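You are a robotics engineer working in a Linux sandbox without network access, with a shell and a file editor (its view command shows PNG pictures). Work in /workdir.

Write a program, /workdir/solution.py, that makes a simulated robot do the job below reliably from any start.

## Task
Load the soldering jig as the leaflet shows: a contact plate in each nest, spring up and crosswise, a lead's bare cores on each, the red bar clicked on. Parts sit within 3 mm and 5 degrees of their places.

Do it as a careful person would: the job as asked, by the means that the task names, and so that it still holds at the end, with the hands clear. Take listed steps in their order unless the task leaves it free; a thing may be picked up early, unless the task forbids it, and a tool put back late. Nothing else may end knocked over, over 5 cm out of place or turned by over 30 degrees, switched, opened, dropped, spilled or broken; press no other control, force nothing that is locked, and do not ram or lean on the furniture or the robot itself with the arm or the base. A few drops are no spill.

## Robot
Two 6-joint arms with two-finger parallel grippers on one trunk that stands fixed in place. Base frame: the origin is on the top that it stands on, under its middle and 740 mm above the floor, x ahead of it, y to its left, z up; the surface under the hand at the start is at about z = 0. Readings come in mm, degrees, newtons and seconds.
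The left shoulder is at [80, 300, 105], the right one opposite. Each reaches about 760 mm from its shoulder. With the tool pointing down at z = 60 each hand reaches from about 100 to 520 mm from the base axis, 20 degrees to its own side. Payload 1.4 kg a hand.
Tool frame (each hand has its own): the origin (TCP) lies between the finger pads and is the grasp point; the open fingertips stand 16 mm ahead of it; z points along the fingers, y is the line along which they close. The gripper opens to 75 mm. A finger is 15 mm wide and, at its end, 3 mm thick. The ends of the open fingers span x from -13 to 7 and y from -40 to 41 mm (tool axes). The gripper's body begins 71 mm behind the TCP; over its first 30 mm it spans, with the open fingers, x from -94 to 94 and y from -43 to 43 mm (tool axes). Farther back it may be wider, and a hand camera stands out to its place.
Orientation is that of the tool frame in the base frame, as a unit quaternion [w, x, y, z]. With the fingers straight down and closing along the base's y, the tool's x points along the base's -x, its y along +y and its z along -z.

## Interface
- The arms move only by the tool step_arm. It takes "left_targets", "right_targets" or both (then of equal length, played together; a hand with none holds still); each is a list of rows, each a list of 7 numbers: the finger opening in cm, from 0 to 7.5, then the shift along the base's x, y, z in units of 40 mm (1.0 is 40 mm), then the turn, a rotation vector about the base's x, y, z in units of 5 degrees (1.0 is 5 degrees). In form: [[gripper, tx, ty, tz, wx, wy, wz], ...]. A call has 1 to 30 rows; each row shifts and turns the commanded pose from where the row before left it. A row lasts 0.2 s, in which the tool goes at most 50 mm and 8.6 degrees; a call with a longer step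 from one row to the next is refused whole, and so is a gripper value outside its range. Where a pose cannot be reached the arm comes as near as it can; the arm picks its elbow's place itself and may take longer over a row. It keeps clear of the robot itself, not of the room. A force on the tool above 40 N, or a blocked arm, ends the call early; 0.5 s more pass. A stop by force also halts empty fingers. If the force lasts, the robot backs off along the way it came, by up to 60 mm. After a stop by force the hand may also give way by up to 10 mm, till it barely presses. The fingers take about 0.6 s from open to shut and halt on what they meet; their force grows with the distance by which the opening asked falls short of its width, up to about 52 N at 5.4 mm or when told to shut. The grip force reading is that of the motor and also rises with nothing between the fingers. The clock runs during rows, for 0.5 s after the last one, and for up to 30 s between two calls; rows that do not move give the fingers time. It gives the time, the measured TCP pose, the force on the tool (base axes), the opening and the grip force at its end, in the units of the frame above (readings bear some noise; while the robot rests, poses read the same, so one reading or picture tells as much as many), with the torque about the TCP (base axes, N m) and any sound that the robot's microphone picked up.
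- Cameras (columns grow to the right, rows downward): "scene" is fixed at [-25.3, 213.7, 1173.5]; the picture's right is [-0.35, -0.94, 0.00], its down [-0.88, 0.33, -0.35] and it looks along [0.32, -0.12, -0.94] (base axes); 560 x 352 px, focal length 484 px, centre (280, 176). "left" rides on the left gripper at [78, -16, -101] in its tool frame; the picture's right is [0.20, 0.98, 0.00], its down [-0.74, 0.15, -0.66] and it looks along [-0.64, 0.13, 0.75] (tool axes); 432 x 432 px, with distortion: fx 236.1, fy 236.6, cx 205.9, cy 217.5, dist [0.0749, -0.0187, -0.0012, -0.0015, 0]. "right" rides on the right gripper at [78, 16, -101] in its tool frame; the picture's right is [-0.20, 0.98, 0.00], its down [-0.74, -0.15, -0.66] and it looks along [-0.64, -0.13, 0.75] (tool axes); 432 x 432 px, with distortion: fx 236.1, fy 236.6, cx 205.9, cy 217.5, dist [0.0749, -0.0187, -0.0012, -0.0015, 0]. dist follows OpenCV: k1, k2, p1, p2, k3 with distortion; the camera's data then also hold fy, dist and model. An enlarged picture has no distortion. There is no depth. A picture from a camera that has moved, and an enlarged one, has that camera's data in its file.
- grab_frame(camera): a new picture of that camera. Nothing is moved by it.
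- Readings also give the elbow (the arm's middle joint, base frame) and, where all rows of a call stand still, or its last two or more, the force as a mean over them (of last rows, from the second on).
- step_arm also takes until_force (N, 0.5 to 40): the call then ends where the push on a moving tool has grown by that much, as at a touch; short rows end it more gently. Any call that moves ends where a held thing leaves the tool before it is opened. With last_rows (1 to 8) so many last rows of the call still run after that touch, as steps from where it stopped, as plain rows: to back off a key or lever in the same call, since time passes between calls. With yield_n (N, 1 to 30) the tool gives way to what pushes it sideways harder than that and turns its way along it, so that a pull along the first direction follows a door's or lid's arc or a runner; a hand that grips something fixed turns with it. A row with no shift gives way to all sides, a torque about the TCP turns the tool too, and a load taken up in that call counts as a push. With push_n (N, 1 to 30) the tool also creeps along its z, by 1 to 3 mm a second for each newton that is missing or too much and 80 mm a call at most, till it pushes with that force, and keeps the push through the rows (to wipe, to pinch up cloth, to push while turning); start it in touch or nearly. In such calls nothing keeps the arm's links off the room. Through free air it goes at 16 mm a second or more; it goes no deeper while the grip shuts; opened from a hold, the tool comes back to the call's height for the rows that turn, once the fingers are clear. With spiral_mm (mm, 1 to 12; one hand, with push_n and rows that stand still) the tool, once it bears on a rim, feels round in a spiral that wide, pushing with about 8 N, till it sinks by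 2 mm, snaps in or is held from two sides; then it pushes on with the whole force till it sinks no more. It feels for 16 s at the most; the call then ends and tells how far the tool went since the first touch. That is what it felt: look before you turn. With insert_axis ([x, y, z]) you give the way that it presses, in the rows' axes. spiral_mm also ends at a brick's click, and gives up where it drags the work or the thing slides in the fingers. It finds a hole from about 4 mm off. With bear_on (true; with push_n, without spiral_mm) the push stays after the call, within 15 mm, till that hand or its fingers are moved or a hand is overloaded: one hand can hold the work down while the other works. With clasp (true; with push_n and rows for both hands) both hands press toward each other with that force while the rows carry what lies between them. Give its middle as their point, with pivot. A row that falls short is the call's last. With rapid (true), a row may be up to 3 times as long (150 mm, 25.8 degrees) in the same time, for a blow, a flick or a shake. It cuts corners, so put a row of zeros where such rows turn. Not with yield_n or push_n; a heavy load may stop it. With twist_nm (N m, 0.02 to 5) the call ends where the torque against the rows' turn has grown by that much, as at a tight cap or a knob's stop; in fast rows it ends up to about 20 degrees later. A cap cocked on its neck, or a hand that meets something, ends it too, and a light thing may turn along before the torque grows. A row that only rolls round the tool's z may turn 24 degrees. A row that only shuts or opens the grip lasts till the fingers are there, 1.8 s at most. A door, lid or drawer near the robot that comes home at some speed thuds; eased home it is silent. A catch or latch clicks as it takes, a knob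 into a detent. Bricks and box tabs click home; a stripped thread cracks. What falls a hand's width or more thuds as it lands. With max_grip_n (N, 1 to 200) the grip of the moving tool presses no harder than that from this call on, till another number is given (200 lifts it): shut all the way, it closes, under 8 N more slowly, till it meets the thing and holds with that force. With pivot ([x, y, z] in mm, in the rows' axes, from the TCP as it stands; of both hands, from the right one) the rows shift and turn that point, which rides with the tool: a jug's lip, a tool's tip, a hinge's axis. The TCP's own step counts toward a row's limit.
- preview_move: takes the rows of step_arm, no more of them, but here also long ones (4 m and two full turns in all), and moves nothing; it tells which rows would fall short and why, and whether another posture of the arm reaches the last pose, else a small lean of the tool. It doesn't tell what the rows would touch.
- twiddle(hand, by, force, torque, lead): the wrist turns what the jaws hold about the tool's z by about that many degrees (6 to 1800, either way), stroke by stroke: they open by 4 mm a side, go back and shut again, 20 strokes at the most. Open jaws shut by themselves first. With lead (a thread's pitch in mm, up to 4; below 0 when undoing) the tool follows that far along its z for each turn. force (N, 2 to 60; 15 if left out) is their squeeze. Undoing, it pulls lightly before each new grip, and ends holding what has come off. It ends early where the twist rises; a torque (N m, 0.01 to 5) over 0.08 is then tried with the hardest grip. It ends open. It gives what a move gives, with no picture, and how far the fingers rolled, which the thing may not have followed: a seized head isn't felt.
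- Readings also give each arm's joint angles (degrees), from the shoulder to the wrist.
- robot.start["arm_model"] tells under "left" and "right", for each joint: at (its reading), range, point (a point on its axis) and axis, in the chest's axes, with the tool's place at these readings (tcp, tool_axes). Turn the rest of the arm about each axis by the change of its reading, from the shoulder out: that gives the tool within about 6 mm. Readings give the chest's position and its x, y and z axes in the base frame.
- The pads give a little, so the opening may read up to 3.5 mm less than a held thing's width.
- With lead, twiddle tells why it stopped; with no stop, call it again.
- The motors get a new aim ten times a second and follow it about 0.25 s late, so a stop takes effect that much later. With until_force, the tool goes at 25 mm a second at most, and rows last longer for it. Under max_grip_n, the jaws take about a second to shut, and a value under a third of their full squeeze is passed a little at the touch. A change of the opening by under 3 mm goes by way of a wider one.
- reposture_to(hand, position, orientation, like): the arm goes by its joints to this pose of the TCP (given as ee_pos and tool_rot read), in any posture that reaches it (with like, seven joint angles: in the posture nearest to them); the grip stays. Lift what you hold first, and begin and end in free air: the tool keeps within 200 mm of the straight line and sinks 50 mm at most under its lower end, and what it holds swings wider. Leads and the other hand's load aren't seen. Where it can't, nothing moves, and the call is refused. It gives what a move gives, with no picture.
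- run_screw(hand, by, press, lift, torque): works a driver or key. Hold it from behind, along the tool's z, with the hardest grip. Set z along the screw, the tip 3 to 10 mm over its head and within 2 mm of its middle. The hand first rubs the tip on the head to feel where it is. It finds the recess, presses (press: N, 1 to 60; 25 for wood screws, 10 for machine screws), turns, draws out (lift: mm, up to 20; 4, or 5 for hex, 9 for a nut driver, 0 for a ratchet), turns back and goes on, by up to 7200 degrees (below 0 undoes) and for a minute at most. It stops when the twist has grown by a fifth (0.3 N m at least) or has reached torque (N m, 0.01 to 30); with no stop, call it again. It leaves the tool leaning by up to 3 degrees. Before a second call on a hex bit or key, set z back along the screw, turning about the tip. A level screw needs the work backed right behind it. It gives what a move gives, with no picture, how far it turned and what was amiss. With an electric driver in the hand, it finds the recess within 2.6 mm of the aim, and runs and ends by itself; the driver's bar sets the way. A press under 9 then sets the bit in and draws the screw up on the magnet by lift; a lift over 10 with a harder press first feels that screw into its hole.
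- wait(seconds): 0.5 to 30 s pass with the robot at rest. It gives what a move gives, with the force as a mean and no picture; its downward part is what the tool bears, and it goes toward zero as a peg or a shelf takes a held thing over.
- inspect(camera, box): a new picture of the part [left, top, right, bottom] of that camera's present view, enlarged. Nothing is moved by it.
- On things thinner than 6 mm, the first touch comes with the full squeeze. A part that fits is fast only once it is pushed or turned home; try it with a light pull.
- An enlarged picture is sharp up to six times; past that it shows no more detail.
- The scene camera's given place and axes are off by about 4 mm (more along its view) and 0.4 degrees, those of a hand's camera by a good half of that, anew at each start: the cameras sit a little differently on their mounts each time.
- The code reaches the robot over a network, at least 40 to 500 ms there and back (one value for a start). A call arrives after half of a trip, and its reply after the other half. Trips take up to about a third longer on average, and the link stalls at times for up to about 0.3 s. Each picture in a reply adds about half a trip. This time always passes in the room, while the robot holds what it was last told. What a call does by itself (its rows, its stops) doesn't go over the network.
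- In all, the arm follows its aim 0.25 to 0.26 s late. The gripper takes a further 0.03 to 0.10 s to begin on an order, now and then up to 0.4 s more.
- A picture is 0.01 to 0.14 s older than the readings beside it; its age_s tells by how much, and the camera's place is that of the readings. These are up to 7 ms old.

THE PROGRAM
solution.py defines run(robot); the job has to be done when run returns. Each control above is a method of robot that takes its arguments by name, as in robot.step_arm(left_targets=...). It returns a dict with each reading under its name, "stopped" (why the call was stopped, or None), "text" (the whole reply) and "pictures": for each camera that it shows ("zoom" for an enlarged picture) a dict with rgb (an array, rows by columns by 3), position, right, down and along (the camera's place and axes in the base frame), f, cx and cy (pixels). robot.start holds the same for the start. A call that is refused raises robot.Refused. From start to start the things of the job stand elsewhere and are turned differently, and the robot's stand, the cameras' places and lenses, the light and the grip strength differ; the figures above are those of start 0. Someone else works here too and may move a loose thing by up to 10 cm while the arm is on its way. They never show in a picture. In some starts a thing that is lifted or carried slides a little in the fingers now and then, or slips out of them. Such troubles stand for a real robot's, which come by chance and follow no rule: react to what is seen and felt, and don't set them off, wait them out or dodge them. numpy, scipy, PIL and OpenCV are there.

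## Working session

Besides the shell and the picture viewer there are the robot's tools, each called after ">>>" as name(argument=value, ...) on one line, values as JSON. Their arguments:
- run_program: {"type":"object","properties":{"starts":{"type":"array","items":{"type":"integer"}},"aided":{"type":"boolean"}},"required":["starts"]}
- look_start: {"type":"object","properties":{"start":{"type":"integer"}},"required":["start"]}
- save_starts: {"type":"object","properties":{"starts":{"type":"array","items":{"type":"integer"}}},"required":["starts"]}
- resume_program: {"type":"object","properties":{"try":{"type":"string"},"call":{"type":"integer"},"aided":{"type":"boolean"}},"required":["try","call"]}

Start 0 reads:
t: 0.0
left_ee_pos: [398.2, 295.3, 113.5]
left_tool_rot: [-0.001, -0.001, 1.0, -0.004]
left_force: [-0.6, -0.1, 0.8]
left_wrist_torque: [-0.02, -0.02, 0.01]
left_width: 74.8
left_gripper_force: 0.1
left_joint angles: [0.5, 24.8, 0.0, 76.9, 78.4, 89.6, 0.6]
left_elbow: [189.3, 301.3, 344.0]
right_ee_pos: [396.6, -296.5, 124.1]
right_tool_rot: [-0.009, -0.009, 1.0, 0.004]
right_force: [0.8, 0.2, 0.0]
right_wrist_torque: [0.04, 0.0, -0.01]
right_width: 74.9
right_gripper_force: 0.1
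right_joint angles: [0.5, 25.5, 0.0, 73.6, 81.9, 89.6, -0.5]
right_elbow: [195.4, -299.1, 344.7]
chest position: [-0.0, 0.0, 105.0]
chest axes: [[1.0, 0.0, 0.0], [0.0, 1.0, 0.0], [0.0, 0.0, 1.0]]
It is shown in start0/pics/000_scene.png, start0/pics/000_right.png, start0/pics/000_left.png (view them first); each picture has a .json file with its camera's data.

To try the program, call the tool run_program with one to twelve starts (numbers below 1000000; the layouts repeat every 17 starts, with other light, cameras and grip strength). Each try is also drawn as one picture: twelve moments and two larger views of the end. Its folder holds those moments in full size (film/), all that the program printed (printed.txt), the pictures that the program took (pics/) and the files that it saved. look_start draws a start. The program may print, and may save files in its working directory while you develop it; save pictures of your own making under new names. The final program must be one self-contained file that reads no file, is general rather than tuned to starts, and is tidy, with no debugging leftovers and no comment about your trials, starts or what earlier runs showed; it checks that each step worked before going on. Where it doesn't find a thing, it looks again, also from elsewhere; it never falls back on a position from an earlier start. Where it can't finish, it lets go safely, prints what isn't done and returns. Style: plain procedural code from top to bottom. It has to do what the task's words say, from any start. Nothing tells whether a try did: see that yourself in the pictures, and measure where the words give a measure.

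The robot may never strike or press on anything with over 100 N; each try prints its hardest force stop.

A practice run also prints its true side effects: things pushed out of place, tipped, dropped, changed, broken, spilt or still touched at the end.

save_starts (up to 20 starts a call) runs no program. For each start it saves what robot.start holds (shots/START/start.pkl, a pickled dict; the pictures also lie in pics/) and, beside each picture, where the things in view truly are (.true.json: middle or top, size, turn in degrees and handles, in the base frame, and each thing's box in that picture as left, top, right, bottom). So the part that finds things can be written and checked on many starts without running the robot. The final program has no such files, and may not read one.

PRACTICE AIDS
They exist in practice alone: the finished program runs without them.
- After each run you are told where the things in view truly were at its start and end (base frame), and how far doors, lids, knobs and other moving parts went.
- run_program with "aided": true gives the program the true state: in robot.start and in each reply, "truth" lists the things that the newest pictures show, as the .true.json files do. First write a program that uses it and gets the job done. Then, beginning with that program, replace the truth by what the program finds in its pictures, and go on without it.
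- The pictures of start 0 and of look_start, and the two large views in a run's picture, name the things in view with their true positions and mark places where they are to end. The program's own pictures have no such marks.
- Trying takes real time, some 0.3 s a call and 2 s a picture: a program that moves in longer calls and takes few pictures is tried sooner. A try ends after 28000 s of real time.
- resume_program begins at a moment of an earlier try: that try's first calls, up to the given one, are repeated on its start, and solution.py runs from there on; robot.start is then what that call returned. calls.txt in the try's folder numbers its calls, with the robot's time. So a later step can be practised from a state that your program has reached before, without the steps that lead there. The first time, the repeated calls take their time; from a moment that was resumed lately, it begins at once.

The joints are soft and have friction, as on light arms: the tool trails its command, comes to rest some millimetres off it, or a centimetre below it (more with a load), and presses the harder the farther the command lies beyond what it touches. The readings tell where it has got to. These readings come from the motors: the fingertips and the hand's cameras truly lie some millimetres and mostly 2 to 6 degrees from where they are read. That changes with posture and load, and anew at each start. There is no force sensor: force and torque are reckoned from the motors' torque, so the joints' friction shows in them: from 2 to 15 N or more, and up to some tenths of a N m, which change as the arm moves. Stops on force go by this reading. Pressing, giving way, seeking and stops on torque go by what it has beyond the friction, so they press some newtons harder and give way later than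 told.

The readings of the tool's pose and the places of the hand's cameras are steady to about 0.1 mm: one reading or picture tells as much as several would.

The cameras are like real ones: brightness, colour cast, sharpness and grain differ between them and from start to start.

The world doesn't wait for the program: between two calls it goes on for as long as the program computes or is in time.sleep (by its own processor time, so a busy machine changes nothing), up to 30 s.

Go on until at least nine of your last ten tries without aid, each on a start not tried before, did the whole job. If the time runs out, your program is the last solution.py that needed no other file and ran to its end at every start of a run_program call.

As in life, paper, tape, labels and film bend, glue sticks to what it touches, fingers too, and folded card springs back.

```bash
cd /workdir; ls -laR . | head -50; for f in start0/pics/*.json; do echo $f; cat $f; echo; done; nproc; free -g; python3 -c "import cv2, scipy, numpy, sys; print(cv2.__version__, scipy.__version__, numpy.__version__, sys.version)"
```

```text
.:
total 16
drwxr-xr-x  4 agent agent 4096 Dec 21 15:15 .
drwxr-xr-x 22 root  root  4096 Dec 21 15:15 ..
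drwxr-xr-x  2 agent agent 4096 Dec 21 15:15 pics
drwxr-xr-x  3 agent agent 4096 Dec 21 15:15 start0

./pics:
total 8
drwxr-xr-x 2 agent agent 4096 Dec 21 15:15 .
drwxr-xr-x 4 agent agent 4096 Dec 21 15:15 ..

./start0:
total 12
drwxr-xr-x 3 agent agent 4096 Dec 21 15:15 .
drwxr-xr-x 4 agent agent 4096 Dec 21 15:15 ..
drwxr-xr-x 2 agent agent 4096 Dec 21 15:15 pics

./start0/pics:
total 752
drwxr-xr-x 2 agent agent   4096 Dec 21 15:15 .
drwxr-xr-x 3 agent agent   4096 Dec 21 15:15 ..
-rw-r--r-- 1 agent agent    275 Jan  1  1970 000_left.json
-rw-r--r-- 1 agent agent 220484 Jan  1  1970 000_left.png
-rw-r--r-- 1 agent agent    277 Jan  1  1970 000_right.json
-rw-r--r-- 1 agent agent 225366 Jan  1  1970 000_right.png
-rw-r--r-- 1 agent agent    197 Jan  1  1970 000_scene.json
-rw-r--r-- 1 agent agent 295161 Jan  1  1970 000_scene.png
start0/pics/000_left.json
{"position": [321.2, 280.5, 214.4], "right": [-0.2045, 0.9788, -0.0064], "down": [0.7398, 0.1588, 0.6537], "along": [0.6409, 0.129, -0.7567], "f": 236.1, "cx": 205.9, "cy": 217.5, "fy": 236.6, "dist": [0.0749, -0.0187, -0.0012, -0.0015, 0], "model": "radial", "age_s": 0.126}
start0/pics/000_right.json
{"position": [319.7, -281.9, 226.6], "right": [0.1865, 0.9824, 0.0038], "down": [0.7532, -0.1454, 0.6415], "along": [0.6308, -0.1168, -0.7671], "f": 236.1, "cx": 205.9, "cy": 217.5, "fy": 236.6, "dist": [0.0749, -0.0187, -0.0012, -0.0015, 0], "model": "radial", "age_s": 0.115}
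start0/pics/000_scene.json
{"position": [-25.3, 213.7, 1173.5], "right": [-0.3522, -0.9359, 0.0], "down": [-0.8783, 0.3306, -0.3454], "along": [0.3233, -0.1217, -0.9385], "f": 483.6, "cx": 280.0, "cy": 176.0, "age_s": 0.127}
2
               total        used        free      shared  buff/cache   available
Mem:               3           0           3           0           0           3
Swap:              0           0           0
4.12.0 1.16.1 2.3.5 3.13.15 (main, Aug  5 2026, 12:25:43) [GCC 15.3.0]
```

View /workdir/start0/pics/000_scene.png

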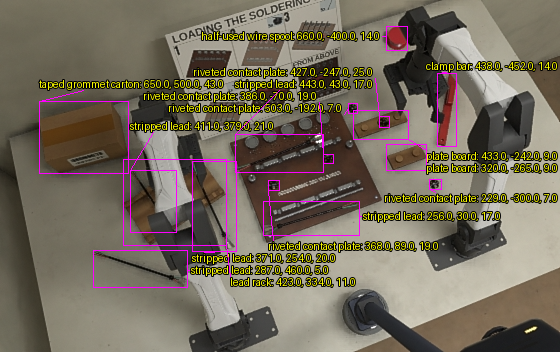

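View /workdir/start0/pics/000_right.png

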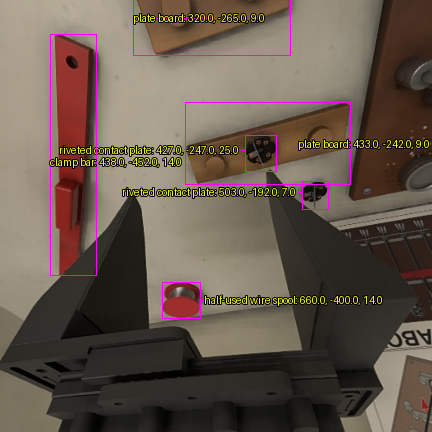

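View /workdir/start0/pics/000_left.png

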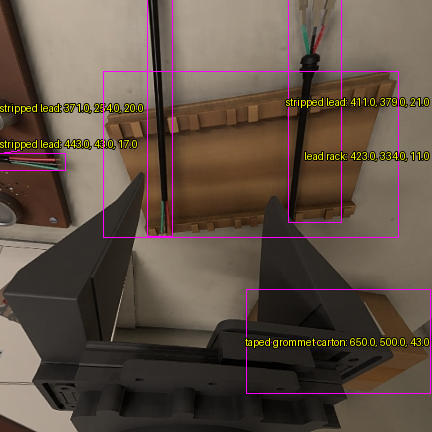

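>>> save_starts(starts=[0,1,2,3,4,5,6,7,8,9,10,11,12,13,14,15,16])

```text
shots/0: start.pkl, pics/000_scene.true.json, pics/000_right.true.json, pics/000_left.true.json
shots/1: start.pkl, pics/000_scene.true.json, pics/000_right.true.json, pics/000_left.true.json
shots/2: start.pkl, pics/000_scene.true.json, pics/000_right.true.json, pics/000_left.true.json
shots/3: start.pkl, pics/000_scene.true.json, pics/000_right.true.json, pics/000_left.true.json
shots/4: start.pkl, pics/000_scene.true.json, pics/000_right.true.json, pics/000_left.true.json
shots/5: start.pkl, pics/000_scene.true.json, pics/000_right.true.json, pics/000_left.true.json
shots/6: start.pkl, pics/000_scene.true.json, pics/000_right.true.json, pics/000_left.true.json
shots/7: start.pkl, pics/000_scene.true.json, pics/000_right.true.json, pics/000_left.true.json
shots/8: start.pkl, pics/000_scene.true.json, pics/000_right.true.json, pics/000_left.true.json
shots/9: start.pkl, pics/000_scene.true.json, pics/000_right.true.json, pics/000_left.true.json
shots/10: start.pkl, pics/000_scene.true.json, pics/000_right.true.json, pics/000_left.true.json
shots/11: start.pkl, pics/000_scene.true.json, pics/000_right.true.json, pics/000_left.true.json
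shots/12: start.pkl, pics/000_scene.true.json, pics/000_right.true.json, pics/000_left.true.json
shots/13: start.pkl, pics/000_scene.true.json, pics/000_right.true.json, pics/000_left.true.json
shots/14: start.pkl, pics/000_scene.true.json, pics/000_right.true.json, pics/000_left.true.json
shots/15: start.pkl, pics/000_scene.true.json, pics/000_right.true.json, pics/000_left.true.json
shots/16: start.pkl, pics/000_scene.true.json, pics/000_right.true.json, pics/000_left.true.json
```

>>> look_start(start=1)

```text
t: 0.0
left_ee_pos: [253.0, 485.0, 127.6]
left_tool_rot: [-0.004, -0.001, 1.0, 0.003]
left_force: [-0.6, 0.2, 0.7]
left_wrist_torque: [0.0, 0.02, 0.01]
left_width: 74.9
left_gripper_force: 0.0
left_joint angles: [-37.7, 6.3, 0.0, 97.4, 76.4, 90.5, -37.6]
left_elbow: [98.5, 331.4, 367.5]
right_ee_pos: [398.9, -295.3, 128.9]
right_tool_rot: [-0.007, 0.001, 1.0, 0.004]
right_force: [-0.2, -0.4, 0.2]
right_wrist_torque: [0.0, -0.03, -0.01]
right_width: 75.2
right_gripper_force: 0.1
right_joint angles: [0.5, 25.9, 0.0, 72.0, 83.0, 89.6, 0.6]
right_elbow: [196.1, -298.7, 342.5]
chest position: [-0.1, -0.2, 105.1]
chest axes: [[1.0, 0.0, 0.0], [0.0, 1.0, 0.0], [0.0, 0.0, 1.0]]
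pictures: runs/002_start1/pics/000_scene.png, runs/002_start1/pics/000_right.png, runs/002_start1/pics/000_left.png
```

```bash
cd /workdir; ls -R shots/0 runs; cat shots/0/pics/000_scene.true.json; echo; cat shots/0/pics/000_right.true.json; python3 -c "
import pickle
d=pickle.load(open('shots/0/start.pkl','rb'))
for k,v in d.items():
    if k=='pictures':
        for c,p in v.items(): print(c,{kk:(vv.shape if hasattr(vv,'shape') and kk=='rgb' else vv) for kk,vv in p.items()})
    else: print(k,repr(v))
"
```

```text
runs:
002_start1

runs/002_start1:
pics

runs/002_start1/pics:
000_left.json
000_left.png
000_right.json
000_right.png
000_scene.json
000_scene.png

shots/0:
pics
start.pkl

shots/0/pics:
000_left.json
000_left.png
000_left.true.json
000_right.json
000_right.png
000_right.true.json
000_scene.json
000_scene.png
000_scene.true.json
{"time_s": 0.0, "things": [{"name": "riveted contact plate", "centre": [368.0, 89.0, 19.0], "size": [27.0, 28.0, 14.0], "yaw": -10.0, "tilt": 0, "foot_top_z": [12.0, 26.0], "box": [268, 180, 279, 190]}, {"name": "stripped lead", "centre": [287.0, 460.0, 5.0], "size": [24.0, 249.0, 13.0], "yaw": -38.0, "tilt": 1, "foot_top_z": [-4.0, 14.0], "box": [93, 250, 187, 287]}, {"name": "riveted contact plate", "centre": [503.0, -192.0, 7.0], "size": [27.0, 28.0, 14.0], "yaw": 92.0, "tilt": 0, "foot_top_z": [0.0, 14.0], "box": [348, 103, 357, 113]}, {"name": "stripped lead", "centre": [411.0, 379.0, 21.0], "size": [24.0, 249.0, 13.0], "yaw": -74.0, "tilt": 0, "foot_top_z": [15.0, 27.0], "box": [130, 170, 176, 232]}, {"name": "riveted contact plate", "centre": [229.0, -300.0, 7.0], "size": [27.0, 28.0, 14.0], "yaw": 1.0, "tilt": 0, "foot_top_z": [0.0, 14.0], "box": [429, 179, 441, 189]}, {"name": "stripped lead", "centre": [256.0, 30.0, 17.0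], "size": [24.0, 249.0, 13.0], "yaw": 177.0, "tilt": 1, "foot_top_z": [8.0, 26.0], "box": [263, 201, 359, 235]}, {"name": "riveted contact plate", "centre": [386.0, -70.0, 19.0], "size": [27.0, 28.0, 14.0], "yaw": 169.0, "tilt": 0, "foot_top_z": [12.0, 26.0], "box": [323, 154, 333, 163]}, {"name": "stripped lead", "centre": [443.0, 43.0, 17.0], "size": [24.0, 249.0, 13.0], "yaw": 2.0, "tilt": 1, "foot_top_z": [8.0, 26.0], "box": [235, 134, 323, 172]}, {"name": "riveted contact plate", "centre": [427.0, -247.0, 25.0], "size": [27.0, 28.0, 14.0], "yaw": 104.0, "tilt": 0, "foot_top_z": [18.0, 32.0], "box": [379, 116, 389, 127]}, {"name": "stripped lead", "centre": [371.0, 254.0, 20.0], "size": [24.0, 249.0, 13.0], "yaw": -84.0, "tilt": 7, "foot_top_z": [-2.0, 42.0], "box": [192, 161, 236, 251]}, {"name": "clamp bar", "centre": [438.0, -452.0, 14.0], "size": [292.0, 22.0, 28.0], "yaw": -36.0, "tilt": 0, "foot_top_z": [0.0, 28.0], "box": [437, 73, 456, 146]}, {"name": "lead rack", "centre": [423.0, 334.0, 11.0], "size": [224.0, 130.0, 22.0], "yaw": -74.0, "tilt": 0, "foot_top_z": [0.0, 22.0], "box": [123, 159, 226, 245]}, {"name": "plate board", "centre": [433.0, -242.0, 9.0], "size": [144.0, 40.0, 18.0], "yaw": -90.0, "tilt": 0, "foot_top_z": [0.0, 18.0], "box": [353, 110, 408, 139]}, {"name": "plate board", "centre": [320.0, -265.0, 9.0], "size": [96.0, 40.0, 18.0], "yaw": -90.0, "tilt": 0, "foot_top_z": [0.0, 18.0], "box": [386, 144, 426, 170]}, {"name": "half-used wire spool", "centre": [660.0, -400.0, 14.0], "size": [60.0, 60.0, 28.0], "yaw": 110.0, "tilt": 0, "foot_top_z": [0.0, 28.0], "box": [386, 26, 407, 50]}, {"name": "taped grommet carton", "centre": [650.0, 500.0, 43.0], "size": [180.0, 120.0, 85.0], "yaw": -94.0, "tilt": 0, "foot_top_z": [0.0, 85.0], "box": [39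, 101, 128, 173]}]}
{"time_s": 0.0, "things": [{"name": "riveted contact plate", "centre": [368.0, 89.0, 19.0], "size": [27.0, 28.0, 14.0], "yaw": -10.0, "tilt": 0, "foot_top_z": [12.0, 26.0]}, {"name": "stripped lead", "centre": [287.0, 460.0, 5.0], "size": [24.0, 249.0, 13.0], "yaw": -38.0, "tilt": 1, "foot_top_z": [-4.0, 14.0]}, {"name": "riveted contact plate", "centre": [503.0, -192.0, 7.0], "size": [27.0, 28.0, 14.0], "yaw": 92.0, "tilt": 0, "foot_top_z": [0.0, 14.0], "box": [302, 181, 328, 209]}, {"name": "stripped lead", "centre": [411.0, 379.0, 21.0], "size": [24.0, 249.0, 13.0], "yaw": -74.0, "tilt": 0, "foot_top_z": [15.0, 27.0]}, {"name": "riveted contact plate", "centre": [229.0, -300.0, 7.0], "size": [27.0, 28.0, 14.0], "yaw": 1.0, "tilt": 0, "foot_top_z": [0.0, 14.0]}, {"name": "stripped lead", "centre": [256.0, 30.0, 17.0], "size": [24.0, 249.0, 13.0], "yaw": 177.0, "tilt": 1, "foot_top_z": [8.0, 26.0]}, {"name": "riveted contact plate", "centre": [386.0, -70.0, 19.0], "size": [27.0, 28.0, 14.0], "yaw": 169.0, "tilt": 0, "foot_top_z": [12.0, 26.0]}, {"name": "stripped lead", "centre": [443.0, 43.0, 17.0], "size": [24.0, 249.0, 13.0], "yaw": 2.0, "tilt": 1, "foot_top_z": [8.0, 26.0]}, {"name": "riveted contact plate", "centre": [427.0, -247.0, 25.0], "size": [27.0, 28.0, 14.0], "yaw": 104.0, "tilt": 0, "foot_top_z": [18.0, 32.0], "box": [245, 135, 276, 171]}, {"name": "stripped lead", "centre": [371.0, 254.0, 20.0], "size": [24.0, 249.0, 13.0], "yaw": -84.0, "tilt": 7, "foot_top_z": [-2.0, 42.0]}, {"name": "clamp bar", "centre": [438.0, -452.0, 14.0], "size": [292.0, 22.0, 28.0], "yaw": -36.0, "tilt": 0, "foot_top_z": [0.0, 28.0], "box": [50, 34, 96, 275]}, {"name": "lead rack", "centre": [423.0, 334.0, 11.0], "size": [224.0, 130.0, 22.0], "yaw": -74.0, "tilt":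 0, "foot_top_z": [0.0, 22.0]}, {"name": "plate board", "centre": [433.0, -242.0, 9.0], "size": [144.0, 40.0, 18.0], "yaw": -90.0, "tilt": 0, "foot_top_z": [0.0, 18.0], "box": [185, 102, 350, 184]}, {"name": "plate board", "centre": [320.0, -265.0, 9.0], "size": [96.0, 40.0, 18.0], "yaw": -90.0, "tilt": 0, "foot_top_z": [0.0, 18.0], "box": [133, -14, 290, 55]}, {"name": "half-used wire spool", "centre": [660.0, -400.0, 14.0], "size": [60.0, 60.0, 28.0], "yaw": 110.0, "tilt": 0, "foot_top_z": [0.0, 28.0], "box": [162, 282, 200, 318]}, {"name": "taped grommet carton", "centre": [650.0, 500.0, 43.0], "size": [180.0, 120.0, 85.0], "yaw": -94.0, "tilt": 0, "foot_top_z": [0.0, 85.0]}]}stopped None
text 't: 0.0\nleft_ee_pos: [398.2, 295.3, 113.5]\nleft_tool_rot: [-0.001, -0.001, 1.0, -0.004]\nleft_force: [-0.6, -0.1, 0.8]\nleft_wrist_torque: [-0.02, -0.02, 0.01]\nleft_width: 74.8\nleft_gripper_force: 0.1\nleft_joint angles: [0.5, 24.8, 0.0, 76.9, 78.4, 89.6, 0.6]\nleft_elbow: [189.3, 301.3, 344.0]\nright_ee_pos: [396.6, -296.5, 124.1]\nright_tool_rot: [-0.009, -0.009, 1.0, 0.004]\nright_force: [0.8, 0.2, 0.0]\nright_wrist_torque: [0.04, 0.0, -0.01]\nright_width: 74.9\nright_gripper_force: 0.1\nright_joint angles: [0.5, 25.5, 0.0, 73.6, 81.9, 89.6, -0.5]\nright_elbow: [195.4, -299.1, 344.7]\nchest position: [-0.0, 0.0, 105.0]\nchest axes: [[1.0, 0.0, 0.0], [0.0, 1.0, 0.0], [0.0, 0.0, 1.0]]'
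t 0.0
left_ee_pos [398.2, 295.3, 113.5]
left_tool_rot [-0.001, -0.001, 1.0, -0.004]
left_force [-0.6, -0.1, 0.8]
left_wrist_torque [-0.02, -0.02, 0.01]
left_width 74.8
left_gripper_force 0.1
left_joint angles [0.5, 24.8, 0.0, 76.9, 78.4, 89.6, 0.6]
left_elbow [189.3, 301.3, 344.0]
right_ee_pos [396.6, -296.5, 124.1]
right_tool_rot [-0.009, -0.009, 1.0, 0.004]
right_force [0.8, 0.2, 0.0]
right_wrist_torque [0.04, 0.0, -0.01]
right_width 74.9
right_gripper_force 0.1
right_joint angles [0.5, 25.5, 0.0, 73.6, 81.9, 89.6, -0.5]
right_elbow [195.4, -299.1, 344.7]
chest position [-0.0, 0.0, 105.0]
chest axes [[1.0, 0.0, 0.0], [0.0, 1.0, 0.0], [0.0, 0.0, 1.0]]
scene {'position': array([ -25.3,  213.7, 1173.5]), 'right': array([-0.3522, -0.9359,  0.    ]), 'down': array([-0.8783,  0.3306, -0.3454]), 'along': array([ 0.3233, -0.1217, -0.9385]), 'f': 483.6, 'cx': 280.0, 'cy': 176.0, 'age_s': 0.127, 'rgb': (352, 560, 3)}
right {'position': array([ 319.7, -281.9,  226.6]), 'right': array([0.1865, 0.9824, 0.0038]), 'down': array([ 0.7532, -0.1454,  0.6415]), 'along': array([ 0.6308, -0.1168, -0.7671]), 'f': 236.1, 'cx': 205.9, 'cy': 217.5, 'fy': 236.6, 'dist': array([ 0.0749, -0.0187, -0.0012, -0.0015,  0.    ]), 'model': 'radial', 'age_s': 0.115, 'rgb': (432, 432, 3)}
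left {'position': array([321.2, 280.5, 214.4]), 'right': array([-0.2045,  0.9788, -0.0064]), 'down': array([0.7398, 0.1588, 0.6537]), 'along': array([ 0.6409,  0.129 , -0.7567]), 'f': 236.1, 'cx': 205.9, 'cy': 217.5, 'fy': 236.6, 'dist': array([ 0.0749, -0.0187, -0.0012, -0.0015,  0.    ]), 'model': 'radial', 'age_s': 0.126, 'rgb': (432, 432, 3)}
arm_model {'left': {'at': [0.52, 24.81, 0.0, 76.9, 78.43, 89.59, 0.59], 'range': [[-148.0, 173.0], [-88.0, 118.0], [0.0, 0.0], [2.0, 175.0], [-88.0, 88.0], [2.0, 178.0], [-118.0, 118.0]], 'point': [[60.0, 300.0, -40.9], [80.0, 299.8, 0.0], [80.0, 299.8, 0.0], [190.8, 298.8, 239.7], [442.8, 296.5, 248.7], [482.2, 296.2, 174.6], [442.6, 296.3, 139.4]], 'axis': [[0.0, 0.0, -1.0], [0.0091, 1.0, 0.0], [0.0, 0.0, 0.0], [0.0091, 1.0, 0.0], [0.0091, 1.0, 0.0], [1.0, -0.0091, -0.0022], [0.0023, 0.0072, 1.0]], 'slides': [False, False, False, False, False, False, False], 'tcp': [398.3, 295.3, 8.5], 'tool_axes': [[-1.0, -0.0013, 0.0023], [-0.0013, 1.0, -0.0072], [-0.0023, -0.0072, -1.0]]}, 'right': {'at': [0.48, 25.5, 0.0, 73.63, 81.93, 89.58, -0.48], 'range': [[-148.0, 173.0], [-88.0, 118.0], [0.0, 0.0], [2.0, 175.0], [-88.0, 88.0], [2.0, 178.0], [-118.0, 118.0]], 'point': [[60.0, -300.0, -40.9], [80.0, -299.8, 0.0], [80.0, -299.8, 0.0], [193.6, -298.9, 238.3], [445.1, -296.8, 258.7], [483.2, -296.5, 184.0], [443.0, -296.6, 149.4]], 'axis': [[0.0, 0.0, 1.0], [-0.0083, 1.0, 0.0], [0.0, 0.0, 0.0], [-0.0083, 1.0, 0.0], [-0.0083, 1.0, 0.0], [-0.9998, -0.0083, 0.0184], [-0.0184, 0.0071, -0.9998]], 'slides': [False, False, False, False, False, False, False], 'tcp': [396.6, -296.4, 19.2], 'tool_axes': [[-0.9997, -0.0166, 0.0183], [-0.0165, 0.9998, 0.0074], [-0.0184, 0.0071, -0.9998]]}}
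```

View /workdir/runs/002_start1/pics/000_scene.png

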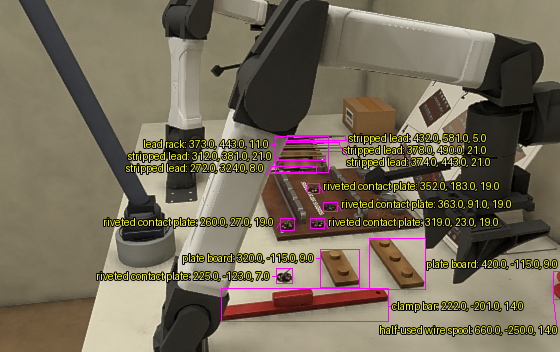

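```bash
cd /workdir; mkdir -p tmp; cat > tmp/mont.py <<'E'
import pickle, numpy as np, cv2, json
ims=[]
for s in range(17):
    d=pickle.load(open(f'shots/{s}/start.pkl','rb'))
    p=d['pictures']['scene']
    im=p['rgb'][:,:,::-1].copy()
    cv2.putText(im,str(s),(5,25),0,0.9,(0,255,255),2)
    ims.append(im)
    print(s,p['position'],p['along'],p['f'],im.shape,d['left_ee_pos'],d['right_ee_pos'],d['chest position'], d['pictures']['right']['f'], d['pictures']['right']['rgb'].shape, d['pictures']['right'].get('dist'))
ims.append(np.zeros_like(ims[0]))
for k in range(3):
    g=ims[6*k:6*k+6]
    cv2.imwrite(f'tmp/m{k}.png',np.vstack([np.hstack(g[0:3]),np.hstack(g[3:6])]))
E
python3 tmp/mont.py
```

```text
0 [ -25.3  213.7 1173.5] [ 0.3233 -0.1217 -0.9385] 483.6 (352, 560, 3) [398.2, 295.3, 113.5] [396.6, -296.5, 124.1] [-0.0, 0.0, 105.0] 236.1 (432, 432, 3) [ 0.0749 -0.0187 -0.0012 -0.0015  0.    ]
1 [  95.5 -771.9  453.9] [ 0.1721  0.9117 -0.3732] 483.6 (352, 560, 3) [253.0, 485.0, 127.6] [398.9, -295.3, 128.9] [-0.1, -0.2, 105.1] 236.1 (432, 432, 3) [ 0.0749 -0.0187 -0.0012 -0.0015  0.    ]
2 [ -249.  -1104.7   638.1] [ 0.4586  0.7962 -0.3947] 483.6 (352, 560, 3) [397.1, 295.3, 122.5] [394.3, -295.7, 125.8] [0.1, 0.0, 104.9] 236.1 (432, 432, 3) [ 0.0749 -0.0187 -0.0012 -0.0015  0.    ]
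3 [-316.1 -515.3  417.1] [ 0.7259  0.6156 -0.3069] 483.6 (352, 560, 3) [166.1, 536.9, 124.5] [397.9, -295.5, 124.3] [-0.1, 0.1, 105.1] 236.1 (432, 432, 3) [ 0.0749 -0.0187 -0.0012 -0.0015  0.    ]
4 [-400.8 -495.3  388.7] [ 0.7487  0.6182 -0.2395] 456.1 (352, 560, 3) [397.2, 295.5, 125.5] [397.8, -295.5, 124.5] [0.1, -0.1, 104.8] 236.1 (432, 432, 3) [ 0.0749 -0.0187 -0.0012 -0.0015  0.    ]
5 [  29.   239.8 1189.6] [ 0.224  -0.0052 -0.9746] 479.5 (352, 560, 3) [396.7, 295.3, 121.4] [397.7, -295.1, 124.7] [0.1, 0.0, 105.1] 236.1 (432, 432, 3) [ 0.0749 -0.0187 -0.0012 -0.0015  0.    ]
6 [ -566.3 -1107.1   480.6] [ 0.6743  0.6765 -0.296 ] 483.6 (352, 560, 3) [397.2, 295.9, 124.6] [160.2, -540.5, 125.6] [0.1, 0.1, 105.0] 236.1 (432, 432, 3) [ 0.0749 -0.0187 -0.0012 -0.0015  0.    ]
7 [-652.  -744.7  592.9] [ 0.7037  0.626  -0.336 ] 483.6 (352, 560, 3) [396.6, 295.4, 120.9] [396.2, -295.5, 124.2] [0.0, -0.2, 105.1] 236.1 (432, 432, 3) [ 0.0749 -0.0187 -0.0012 -0.0015  0.    ]
8 [ -234.4 -1408.3   558.8] [ 0.3411  0.9072 -0.2464] 483.6 (352, 560, 3) [396.0, 295.5, 120.9] [396.4, -295.8, 124.2] [0.0, 0.1, 105.0] 236.1 (432, 432, 3) [ 0.0749 -0.0187 -0.0012 -0.0015  0.    ]
9 [-583.6 -789.9  657.9] [ 0.6297  0.6606 -0.4087] 483.6 (352, 560, 3) [397.8, 295.0, 107.2] [392.6, -296.2, 126.7] [0.1, 0.1, 104.9] 236.1 (432, 432, 3) [ 0.0749 -0.0187 -0.0012 -0.0015  0.    ]
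10 [-641.5 -801.4  709.3] [ 0.6665  0.5898 -0.4559] 483.6 (352, 560, 3) [396.8, 294.8, 121.6] [394.8, -295.3, 125.3] [-0.1, -0.1, 104.9] 236.1 (432, 432, 3) [ 0.0749 -0.0187 -0.0012 -0.0015  0.    ]
11 [ -924.9 -1751.6   889.4] [ 0.5572  0.7545 -0.3468] 483.6 (352, 560, 3) [397.1, 295.6, 124.5] [393.1, -295.8, 127.6] [-0.2, 0.1, 105.1] 236.1 (432, 432, 3) [ 0.0749 -0.0187 -0.0012 -0.0015  0.    ]
12 [-385.1 -319.8  741.7] [ 0.6082  0.4703 -0.6395] 418.2 (352, 560, 3) [399.2, 295.3, 115.8] [397.2, -295.8, 124.5] [-0.3, 0.0, 105.0] 236.1 (432, 432, 3) [ 0.0749 -0.0187 -0.0012 -0.0015  0.    ]
13 [-407.2 -548.3  597.3] [ 0.6872  0.5959 -0.4156] 481.1 (352, 560, 3) [271.3, 466.5, 120.4] [398.3, -295.7, 124.3] [0.1, 0.0, 105.0] 236.1 (432, 432, 3) [ 0.0749 -0.0187 -0.0012 -0.0015  0.    ]
14 [-264.9 -544.8  551.2] [ 0.6373  0.649  -0.4155] 483.6 (352, 560, 3) [185.8, 528.5, 121.9] [396.8, -295.8, 123.9] [-0.1, -0.0, 105.0] 236.1 (432, 432, 3) [ 0.0749 -0.0187 -0.0012 -0.0015  0.    ]
15 [-570.  -769.9  630.4] [ 0.6646  0.6555 -0.3585] 483.6 (352, 560, 3) [258.9, 478.1, 113.2] [398.2, -296.1, 123.8] [-0.1, 0.1, 105.1] 236.1 (432, 432, 3) [ 0.0749 -0.0187 -0.0012 -0.0015  0.    ]
16 [-483.8 -743.1  383.8] [ 0.7699  0.5651 -0.2966] 469.0 (352, 560, 3) [396.0, 295.6, 121.2] [397.0, -295.3, 124.3] [-0.1, -0.0, 105.2] 236.1 (432, 432, 3) [ 0.0749 -0.0187 -0.0012 -0.0015  0.    ]
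```

View /workdir/tmp/m0.png

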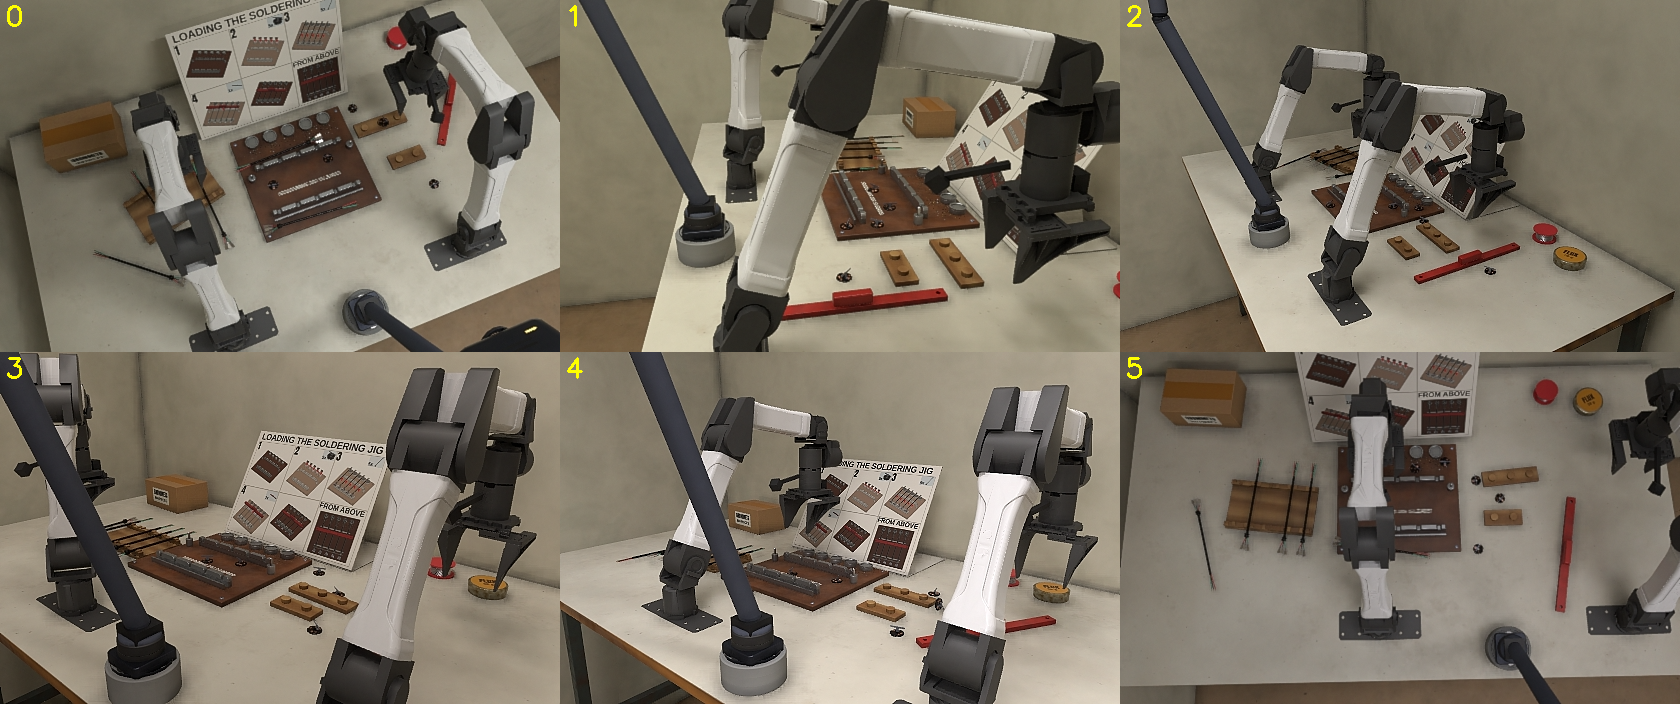

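View /workdir/tmp/m1.png

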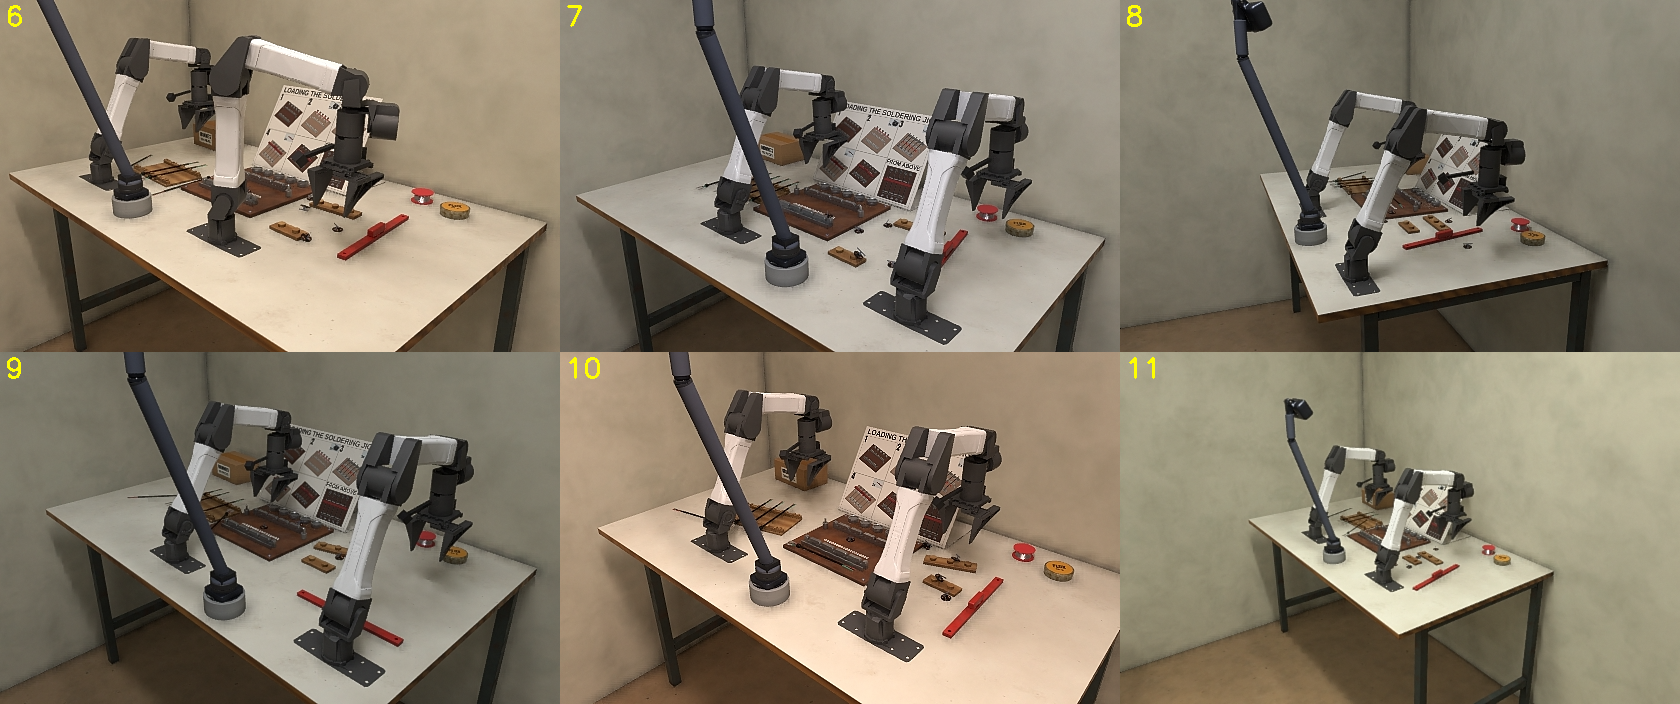

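View /workdir/tmp/m2.png

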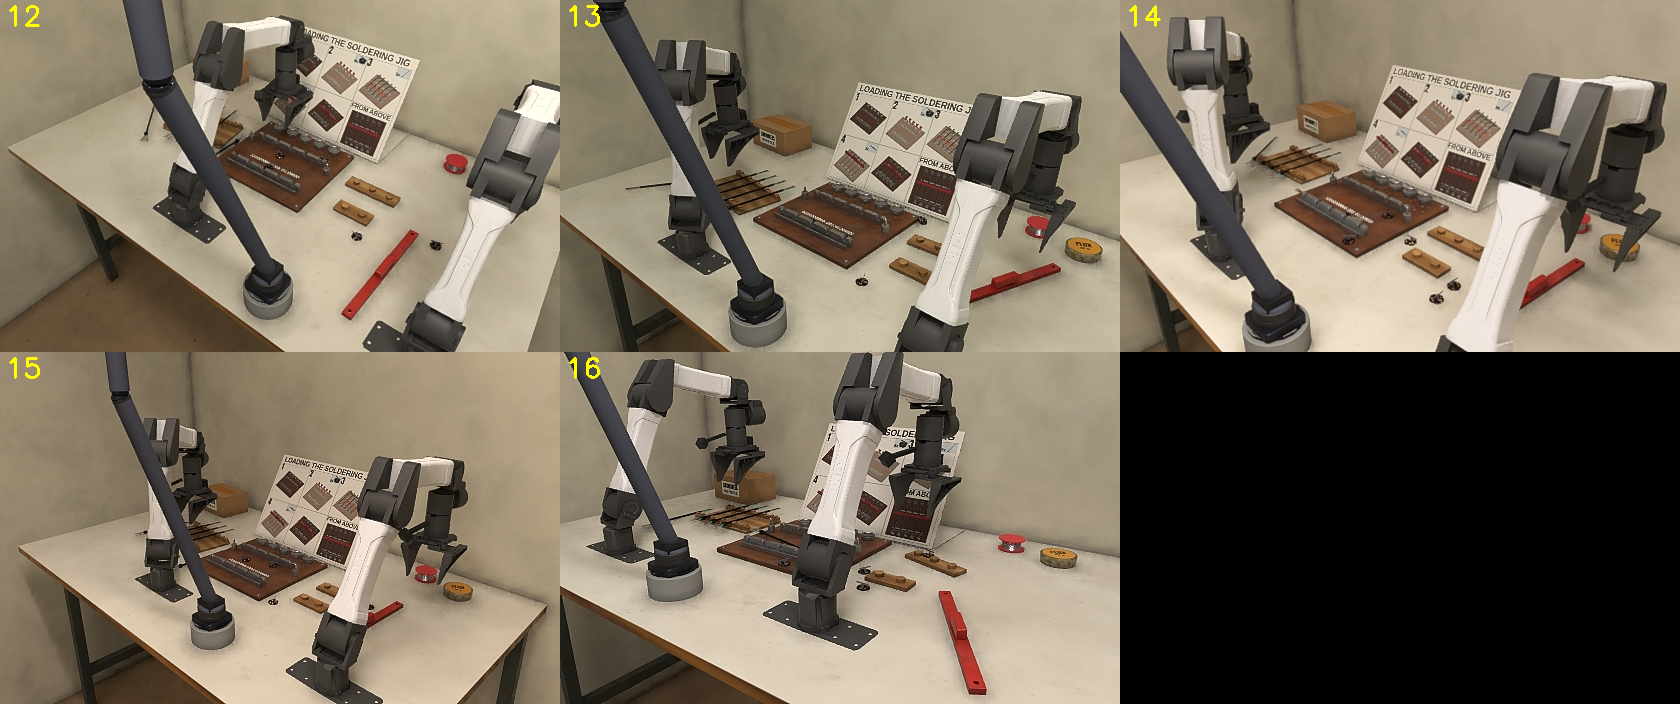

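```bash
cd /workdir; cat > tmp/tr.py <<'E'
import json
for s in range(17):
    t=json.load(open(f'shots/{s}/pics/000_scene.true.json'))['things']
    print('---',s)
    for n in ['riveted contact plate','stripped lead','clamp bar','lead rack','plate board']:
        print(' ',n[-5:],' | '.join('%d,%d,%d y%d t%d'%(*x['centre'],x['yaw'],x['tilt']) for x in t if x['name']==n))
    print('  other',[(x['name'][-6:],x['centre'][:2]) for x in t if x['name'] not in ['riveted contact plate','stripped lead','clamp bar','lead rack','plate board']])
E
python3 tmp/tr.py
```

```text
--- 0
  plate 368,89,19 y-10 t0 | 503,-192,7 y92 t0 | 229,-300,7 y1 t0 | 386,-70,19 y169 t0 | 427,-247,25 y104 t0
   lead 287,460,5 y-38 t1 | 411,379,21 y-74 t0 | 256,30,17 y177 t1 | 443,43,17 y2 t1 | 371,254,20 y-84 t7
  p bar 438,-452,14 y-36 t0
   rack 423,334,11 y-74 t0
  board 433,-242,9 y-90 t0 | 320,-265,9 y-90 t0
  other [(' spool', [660.0, -400.0]), ('carton', [650.0, 500.0])]
--- 1
  plate 352,183,19 y-148 t0 | 363,91,19 y86 t0 | 319,23,19 y54 t0 | 225,-123,7 y136 t0 | 260,27,19 y155 t0
   lead 432,581,5 y-86 t1 | 378,490,21 y-95 t0 | 374,443,21 y-95 t0 | 312,381,21 y83 t1 | 272,324,8 y-87 t1
  p bar 222,-201,14 y180 t0
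   rack 373,443,11 y-95 t0
  board 420,-115,9 y-90 t0 | 320,-115,9 y-90 t0
  other [('in tin', [630.0, -360.0]), (' spool', [660.0, -250.0])]
--- 2
  plate 390,-122,7 y15 t0 | 196,73,19 y-62 t0 | 348,-22,19 y87 t0 | 406,-69,19 y-79 t0 | 394,-398,7 y28 t0
   lead 256,501,5 y112 t1 | 366,453,21 y-76 t0 | 377,408,21 y-76 t0 | 389,362,21 y-76 t0 | 382,275,5 y-91 t1
  p bar 373,-348,14 y0 t0
   rack 377,407,11 y-76 t0
  board 370,-215,9 y-90 t0 | 270,-215,9 y-90 t0
  other [(' spool', [610.0, -350.0]), ('in tin', [580.0, -460.0])]
--- 3
  plate 487,53,7 y-161 t0 | 424,-40,7 y-34 t0 | 280,-87,7 y145 t0 | 393,200,19 y-17 t0 | 355,270,19 y-139 t0
   lead 341,627,21 y-90 t0 | 341,701,5 y92 t1 | 341,533,21 y-90 t0 | 341,486,21 y-90 t0 | 340,439,21 y-90 t0
  p bar 278,-197,14 y21 t0
   rack 340,533,11 y-90 t0
  board 388,-27,9 y-93 t0 | 320,-15,9 y-90 t0
  other [('in tin', [630.0, -260.0]), (' spool', [660.0, -150.0])]
--- 4
  plate 380,151,19 y115 t0 | 408,-105,14 y-2 t85 | 262,-91,7 y-164 t0 | 349,269,19 y-71 t0 | 479,-52,7 y102 t0
   lead 310,660,21 y-88 t0 | 260,725,5 y83 t1 | 314,519,21 y-88 t0 | 316,472,21 y-88 t0
  p bar 373,-221,14 y-32 t0
   rack 312,566,11 y-88 t0
  board 423,-9,9 y-92 t0 | 320,-15,9 y-90 t0
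  other [('eaflet', [638.0, 260.0]), ('in tin', [630.0, -260.0]), (' spool', [660.0, -150.0])]
--- 5
  plate 241,52,7 y-120 t0 | 372,-11,7 y47 t0 | 470,127,19 y1 t0 | 453,204,19 y139 t0 | 421,47,7 y-81 t0
   lead 272,741,5 y105 t1 | 367,619,21 y-97 t0 | 246,296,17 y169 t1 | 355,525,21 y-97 t0 | 349,479,21 y-97 t0
  p bar 225,-164,14 y-11 t0
   rack 360,572,11 y-97 t0
  board 428,-40,9 y-85 t0 | 320,-15,9 y-90 t0
  other [('eaflet', [635.0, 264.0]), ('in tin', [630.0, -260.0])]
--- 6
  plate 402,-273,7 y-79 t0 | 328,-313,5 y12 t146 | 191,-444,12 y113 t26 | 288,-457,7 y-26 t0
   lead 230,394,5 y-57 t1 | 222,73,5 y91 t1 | 239,212,21 y-94 t0 | 236,166,21 y-94 t0
  p bar 321,-545,14 y5 t0
   rack 238,212,11 y-94 t0
  board 194,-384,9 y-92 t0 | 380,-375,9 y-86 t0
  other [('carton', [600.0, 400.0]), ('in tin', [580.0, -610.0])]
--- 7
  plate 370,-17,7 y-71 t0 | 199,-157,7 y19 t0 | 159,-86,23 y-165 t35 | 288,21,7 y-1 t0
   lead 291,641,5 y-87 t1 | 293,486,21 y-89 t0 | 294,439,21 y-89 t0 | 295,392,21 y-89 t0
  p bar 326,-228,14 y11 t0
   rack 292,486,11 y-89 t0
  board 404,-98,9 y-86 t0 | 153,-50,9 y-92 t0
  other [('eaflet', [593.0, 200.0]), ('in tin', [580.0, -310.0]), (' spool', [610.0, -200.0])]
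--- 8
  plate 443,194,19 y139 t0 | 424,-227,7 y72 t0
   lead 322,731,5 y-55 t1 | 306,598,21 y-92 t0 | 305,551,21 y-92 t0 | 303,504,21 y-92 t0 | 372,285,17 y180 t1
  p bar 387,-145,14 y10 t0
   rack 304,551,11 y-92 t0
  board 420,-15,9 y-90 t0 | 320,-15,9 y-90 t0
  other [('eaflet', [640.0, 245.0]), ('in tin', [630.0, -260.0]), (' spool', [660.0, -150.0])]
--- 9
  plate 402,-123,7 y-145 t0 | 366,261,19 y147 t0 | 395,-30,7 y-92 t0 | 463,198,19 y57 t0
   lead 357,632,21 y-93 t0 | 355,585,21 y-93 t0 | 287,765,5 y49 t1 | 350,491,21 y-93 t0 | 278,391,16 y120 t1
  p bar 179,-227,14 y-88 t0
   rack 352,538,11 y-93 t0
  board 424,-1,9 y-74 t0 | 320,-15,9 y-90 t0
  other [('eaflet', [637.0, 275.0]), ('in tin', [630.0, -260.0]), (' spool', [660.0, -150.0])]
--- 10
  plate 466,-168,13 y-178 t30 | 328,-295,23 y41 t33 | 446,-275,21 y140 t23 | 282,-340,7 y-102 t0 | 339,22,19 y1 t0
   lead 140,520,5 y10 t1 | 256,385,21 y-75 t0 | 268,339,21 y-75 t0 | 280,294,21 y-75 t0 | 208,25,17 y-177 t1
  p bar 299,-411,14 y-178 t0
   rack 268,339,11 y-75 t0
  board 428,-267,9 y-68 t0 | 320,-306,9 y-92 t0
  other [(' spool', [610.0, -400.0]), ('carton', [600.0, 500.0])]
--- 11
  plate 439,-179,7 y-48 t0 | 459,-81,19 y-63 t0 | 315,-203,7 y114 t0
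   lead 321,540,5 y-70 t1 | 354,393,21 y-87 t0 | 357,346,21 y-87 t0 | 283,260,19 y-68 t7
  p bar 252,-407,14 y-167 t0
   rack 356,346,11 y-87 t0
  board 349,-246,9 y-93 t0 | 270,-215,9 y-90 t0
  other [(' spool', [610.0, -350.0]), ('in tin', [580.0, -460.0]), ('eaflet', [592.0, 55.0]), ('carton', [600.0, 550.0])]
--- 12
  plate 446,155,19 y104 t0 | 258,-61,7 y-5 t0 | 344,-219,7 y-168 t0 | 324,257,19 y-145 t0 | 385,265,19 y176 t0
   lead 288,727,5 y-47 t1 | 364,557,21 y-82 t0 | 370,510,21 y-82 t0 | 292,426,5 y87 t1
  p bar 204,-156,14 y-3 t0
   rack 363,557,11 y-82 t0
  board 420,-15,9 y-90 t0 | 320,-15,9 y-90 t0
  other [('eaflet', [641.0, 237.0]), ('in tin', [630.0, -260.0]), (' spool', [660.0, -150.0])]
--- 13
  plate 459,-125,12 y-146 t26 | 223,-56,7 y118 t0 | 511,-19,12 y-58 t28
   lead 214,652,5 y55 t1 | 320,502,21 y-99 t0 | 313,456,21 y-99 t0 | 306,409,21 y-99 t0 | 299,363,21 y-99 t0
  p bar 400,-279,14 y-23 t0
   rack 312,456,11 y-99 t0
  board 426,-113,9 y-87 t0 | 320,-115,9 y-90 t0
  other [('in tin', [630.0, -360.0]), (' spool', [660.0, -250.0]), ('carton', [650.0, 650.0])]
--- 14
  plate 305,-98,7 y-92 t0 | 384,162,19 y-69 t0 | 255,-100,7 y94 t0 | 253,141,19 y-139 t0 | 355,62,7 y-176 t0
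   lead 409,752,5 y-50 t1 | 414,621,21 y-89 t0 | 415,574,21 y-89 t0 | 416,527,21 y-89 t0 | 313,302,17 y0 t1
  p bar 390,-212,14 y-5 t0
   rack 414,574,11 y-89 t0
  board 420,-15,9 y-90 t0 | 320,-15,9 y-90 t0
  other [('in tin', [630.0, -260.0]), (' spool', [660.0, -150.0])]
--- 15
  plate 209,15,7 y121 t0 | 347,155,19 y-155 t0 | 362,-179,7 y-54 t0 | 318,243,19 y-101 t0
   lead 319,682,5 y-96 t1 | 342,565,21 y-97 t0 | 336,518,21 y-97 t0 | 330,472,21 y-97 t0 | 245,365,5 y-90 t1
  p bar 279,-222,14 y177 t0
   rack 336,518,11 y-97 t0
  board 360,-91,9 y-90 t0 | 270,-65,9 y-90 t0
  other [('in tin', [580.0, -310.0]), (' spool', [610.0, -200.0]), ('carton', [600.0, 700.0])]
--- 16
  plate 218,-286,7 y-1 t0 | 286,-244,7 y64 t0 | 199,-98,19 y76 t0 | 427,-322,17 y159 t0
   lead 309,418,5 y-87 t1 | 391,306,21 y-92 t0 | 389,259,21 y-92 t0 | 388,212,21 y-92 t0 | 303,7,17 y169 t1
  p bar 156,-504,14 y-148 t0
   rack 389,259,11 y-92 t0
  board 408,-346,9 y-107 t0 | 270,-315,9 y-90 t0
  other [('carton', [600.0, 450.0]), ('eaflet', [584.0, -95.0]), (' spool', [610.0, -450.0])]
```

```bash
cd /workdir; cat > solution.py <<'E'
import numpy as np, os, sys, time
import cv2
from scipy.spatial.transform import Rotation as Rot

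def run(robot):
    print(os.getcwd(), os.listdir('.'), os.path.exists('/workdir/tmp'), sys.version, os.cpu_count())
    print([a for a in dir(robot) if not a.startswith('_')])
    print(robot.start.get('truth'))
    r = robot.step_arm(left_targets=[[7.5,-0.3,0.5,0.5,0,0,0]]*8, right_targets=[[7.5,-0.3,-0.5,0.5,0,0,0]]*8)
    print(r['text']); print(r.keys(), r['pictures'].keys())
    r = robot.grab_frame(camera='scene')
    print(r['text']); print(r.keys(), r['pictures'].keys())
    for box in ([240,70,340,150],[310,75,410,155],[230,130,330,210],[300,130,400,210],[140,170,330,270],[160,180,260,250]):
        r = robot.inspect(camera='scene', box=box)
        p = r['pictures']['zoom']
        print({k:(v.shape if k=='rgb' else v) for k,v in p.items()})
    print(r['text'])
E
```

```text
(no output)
```

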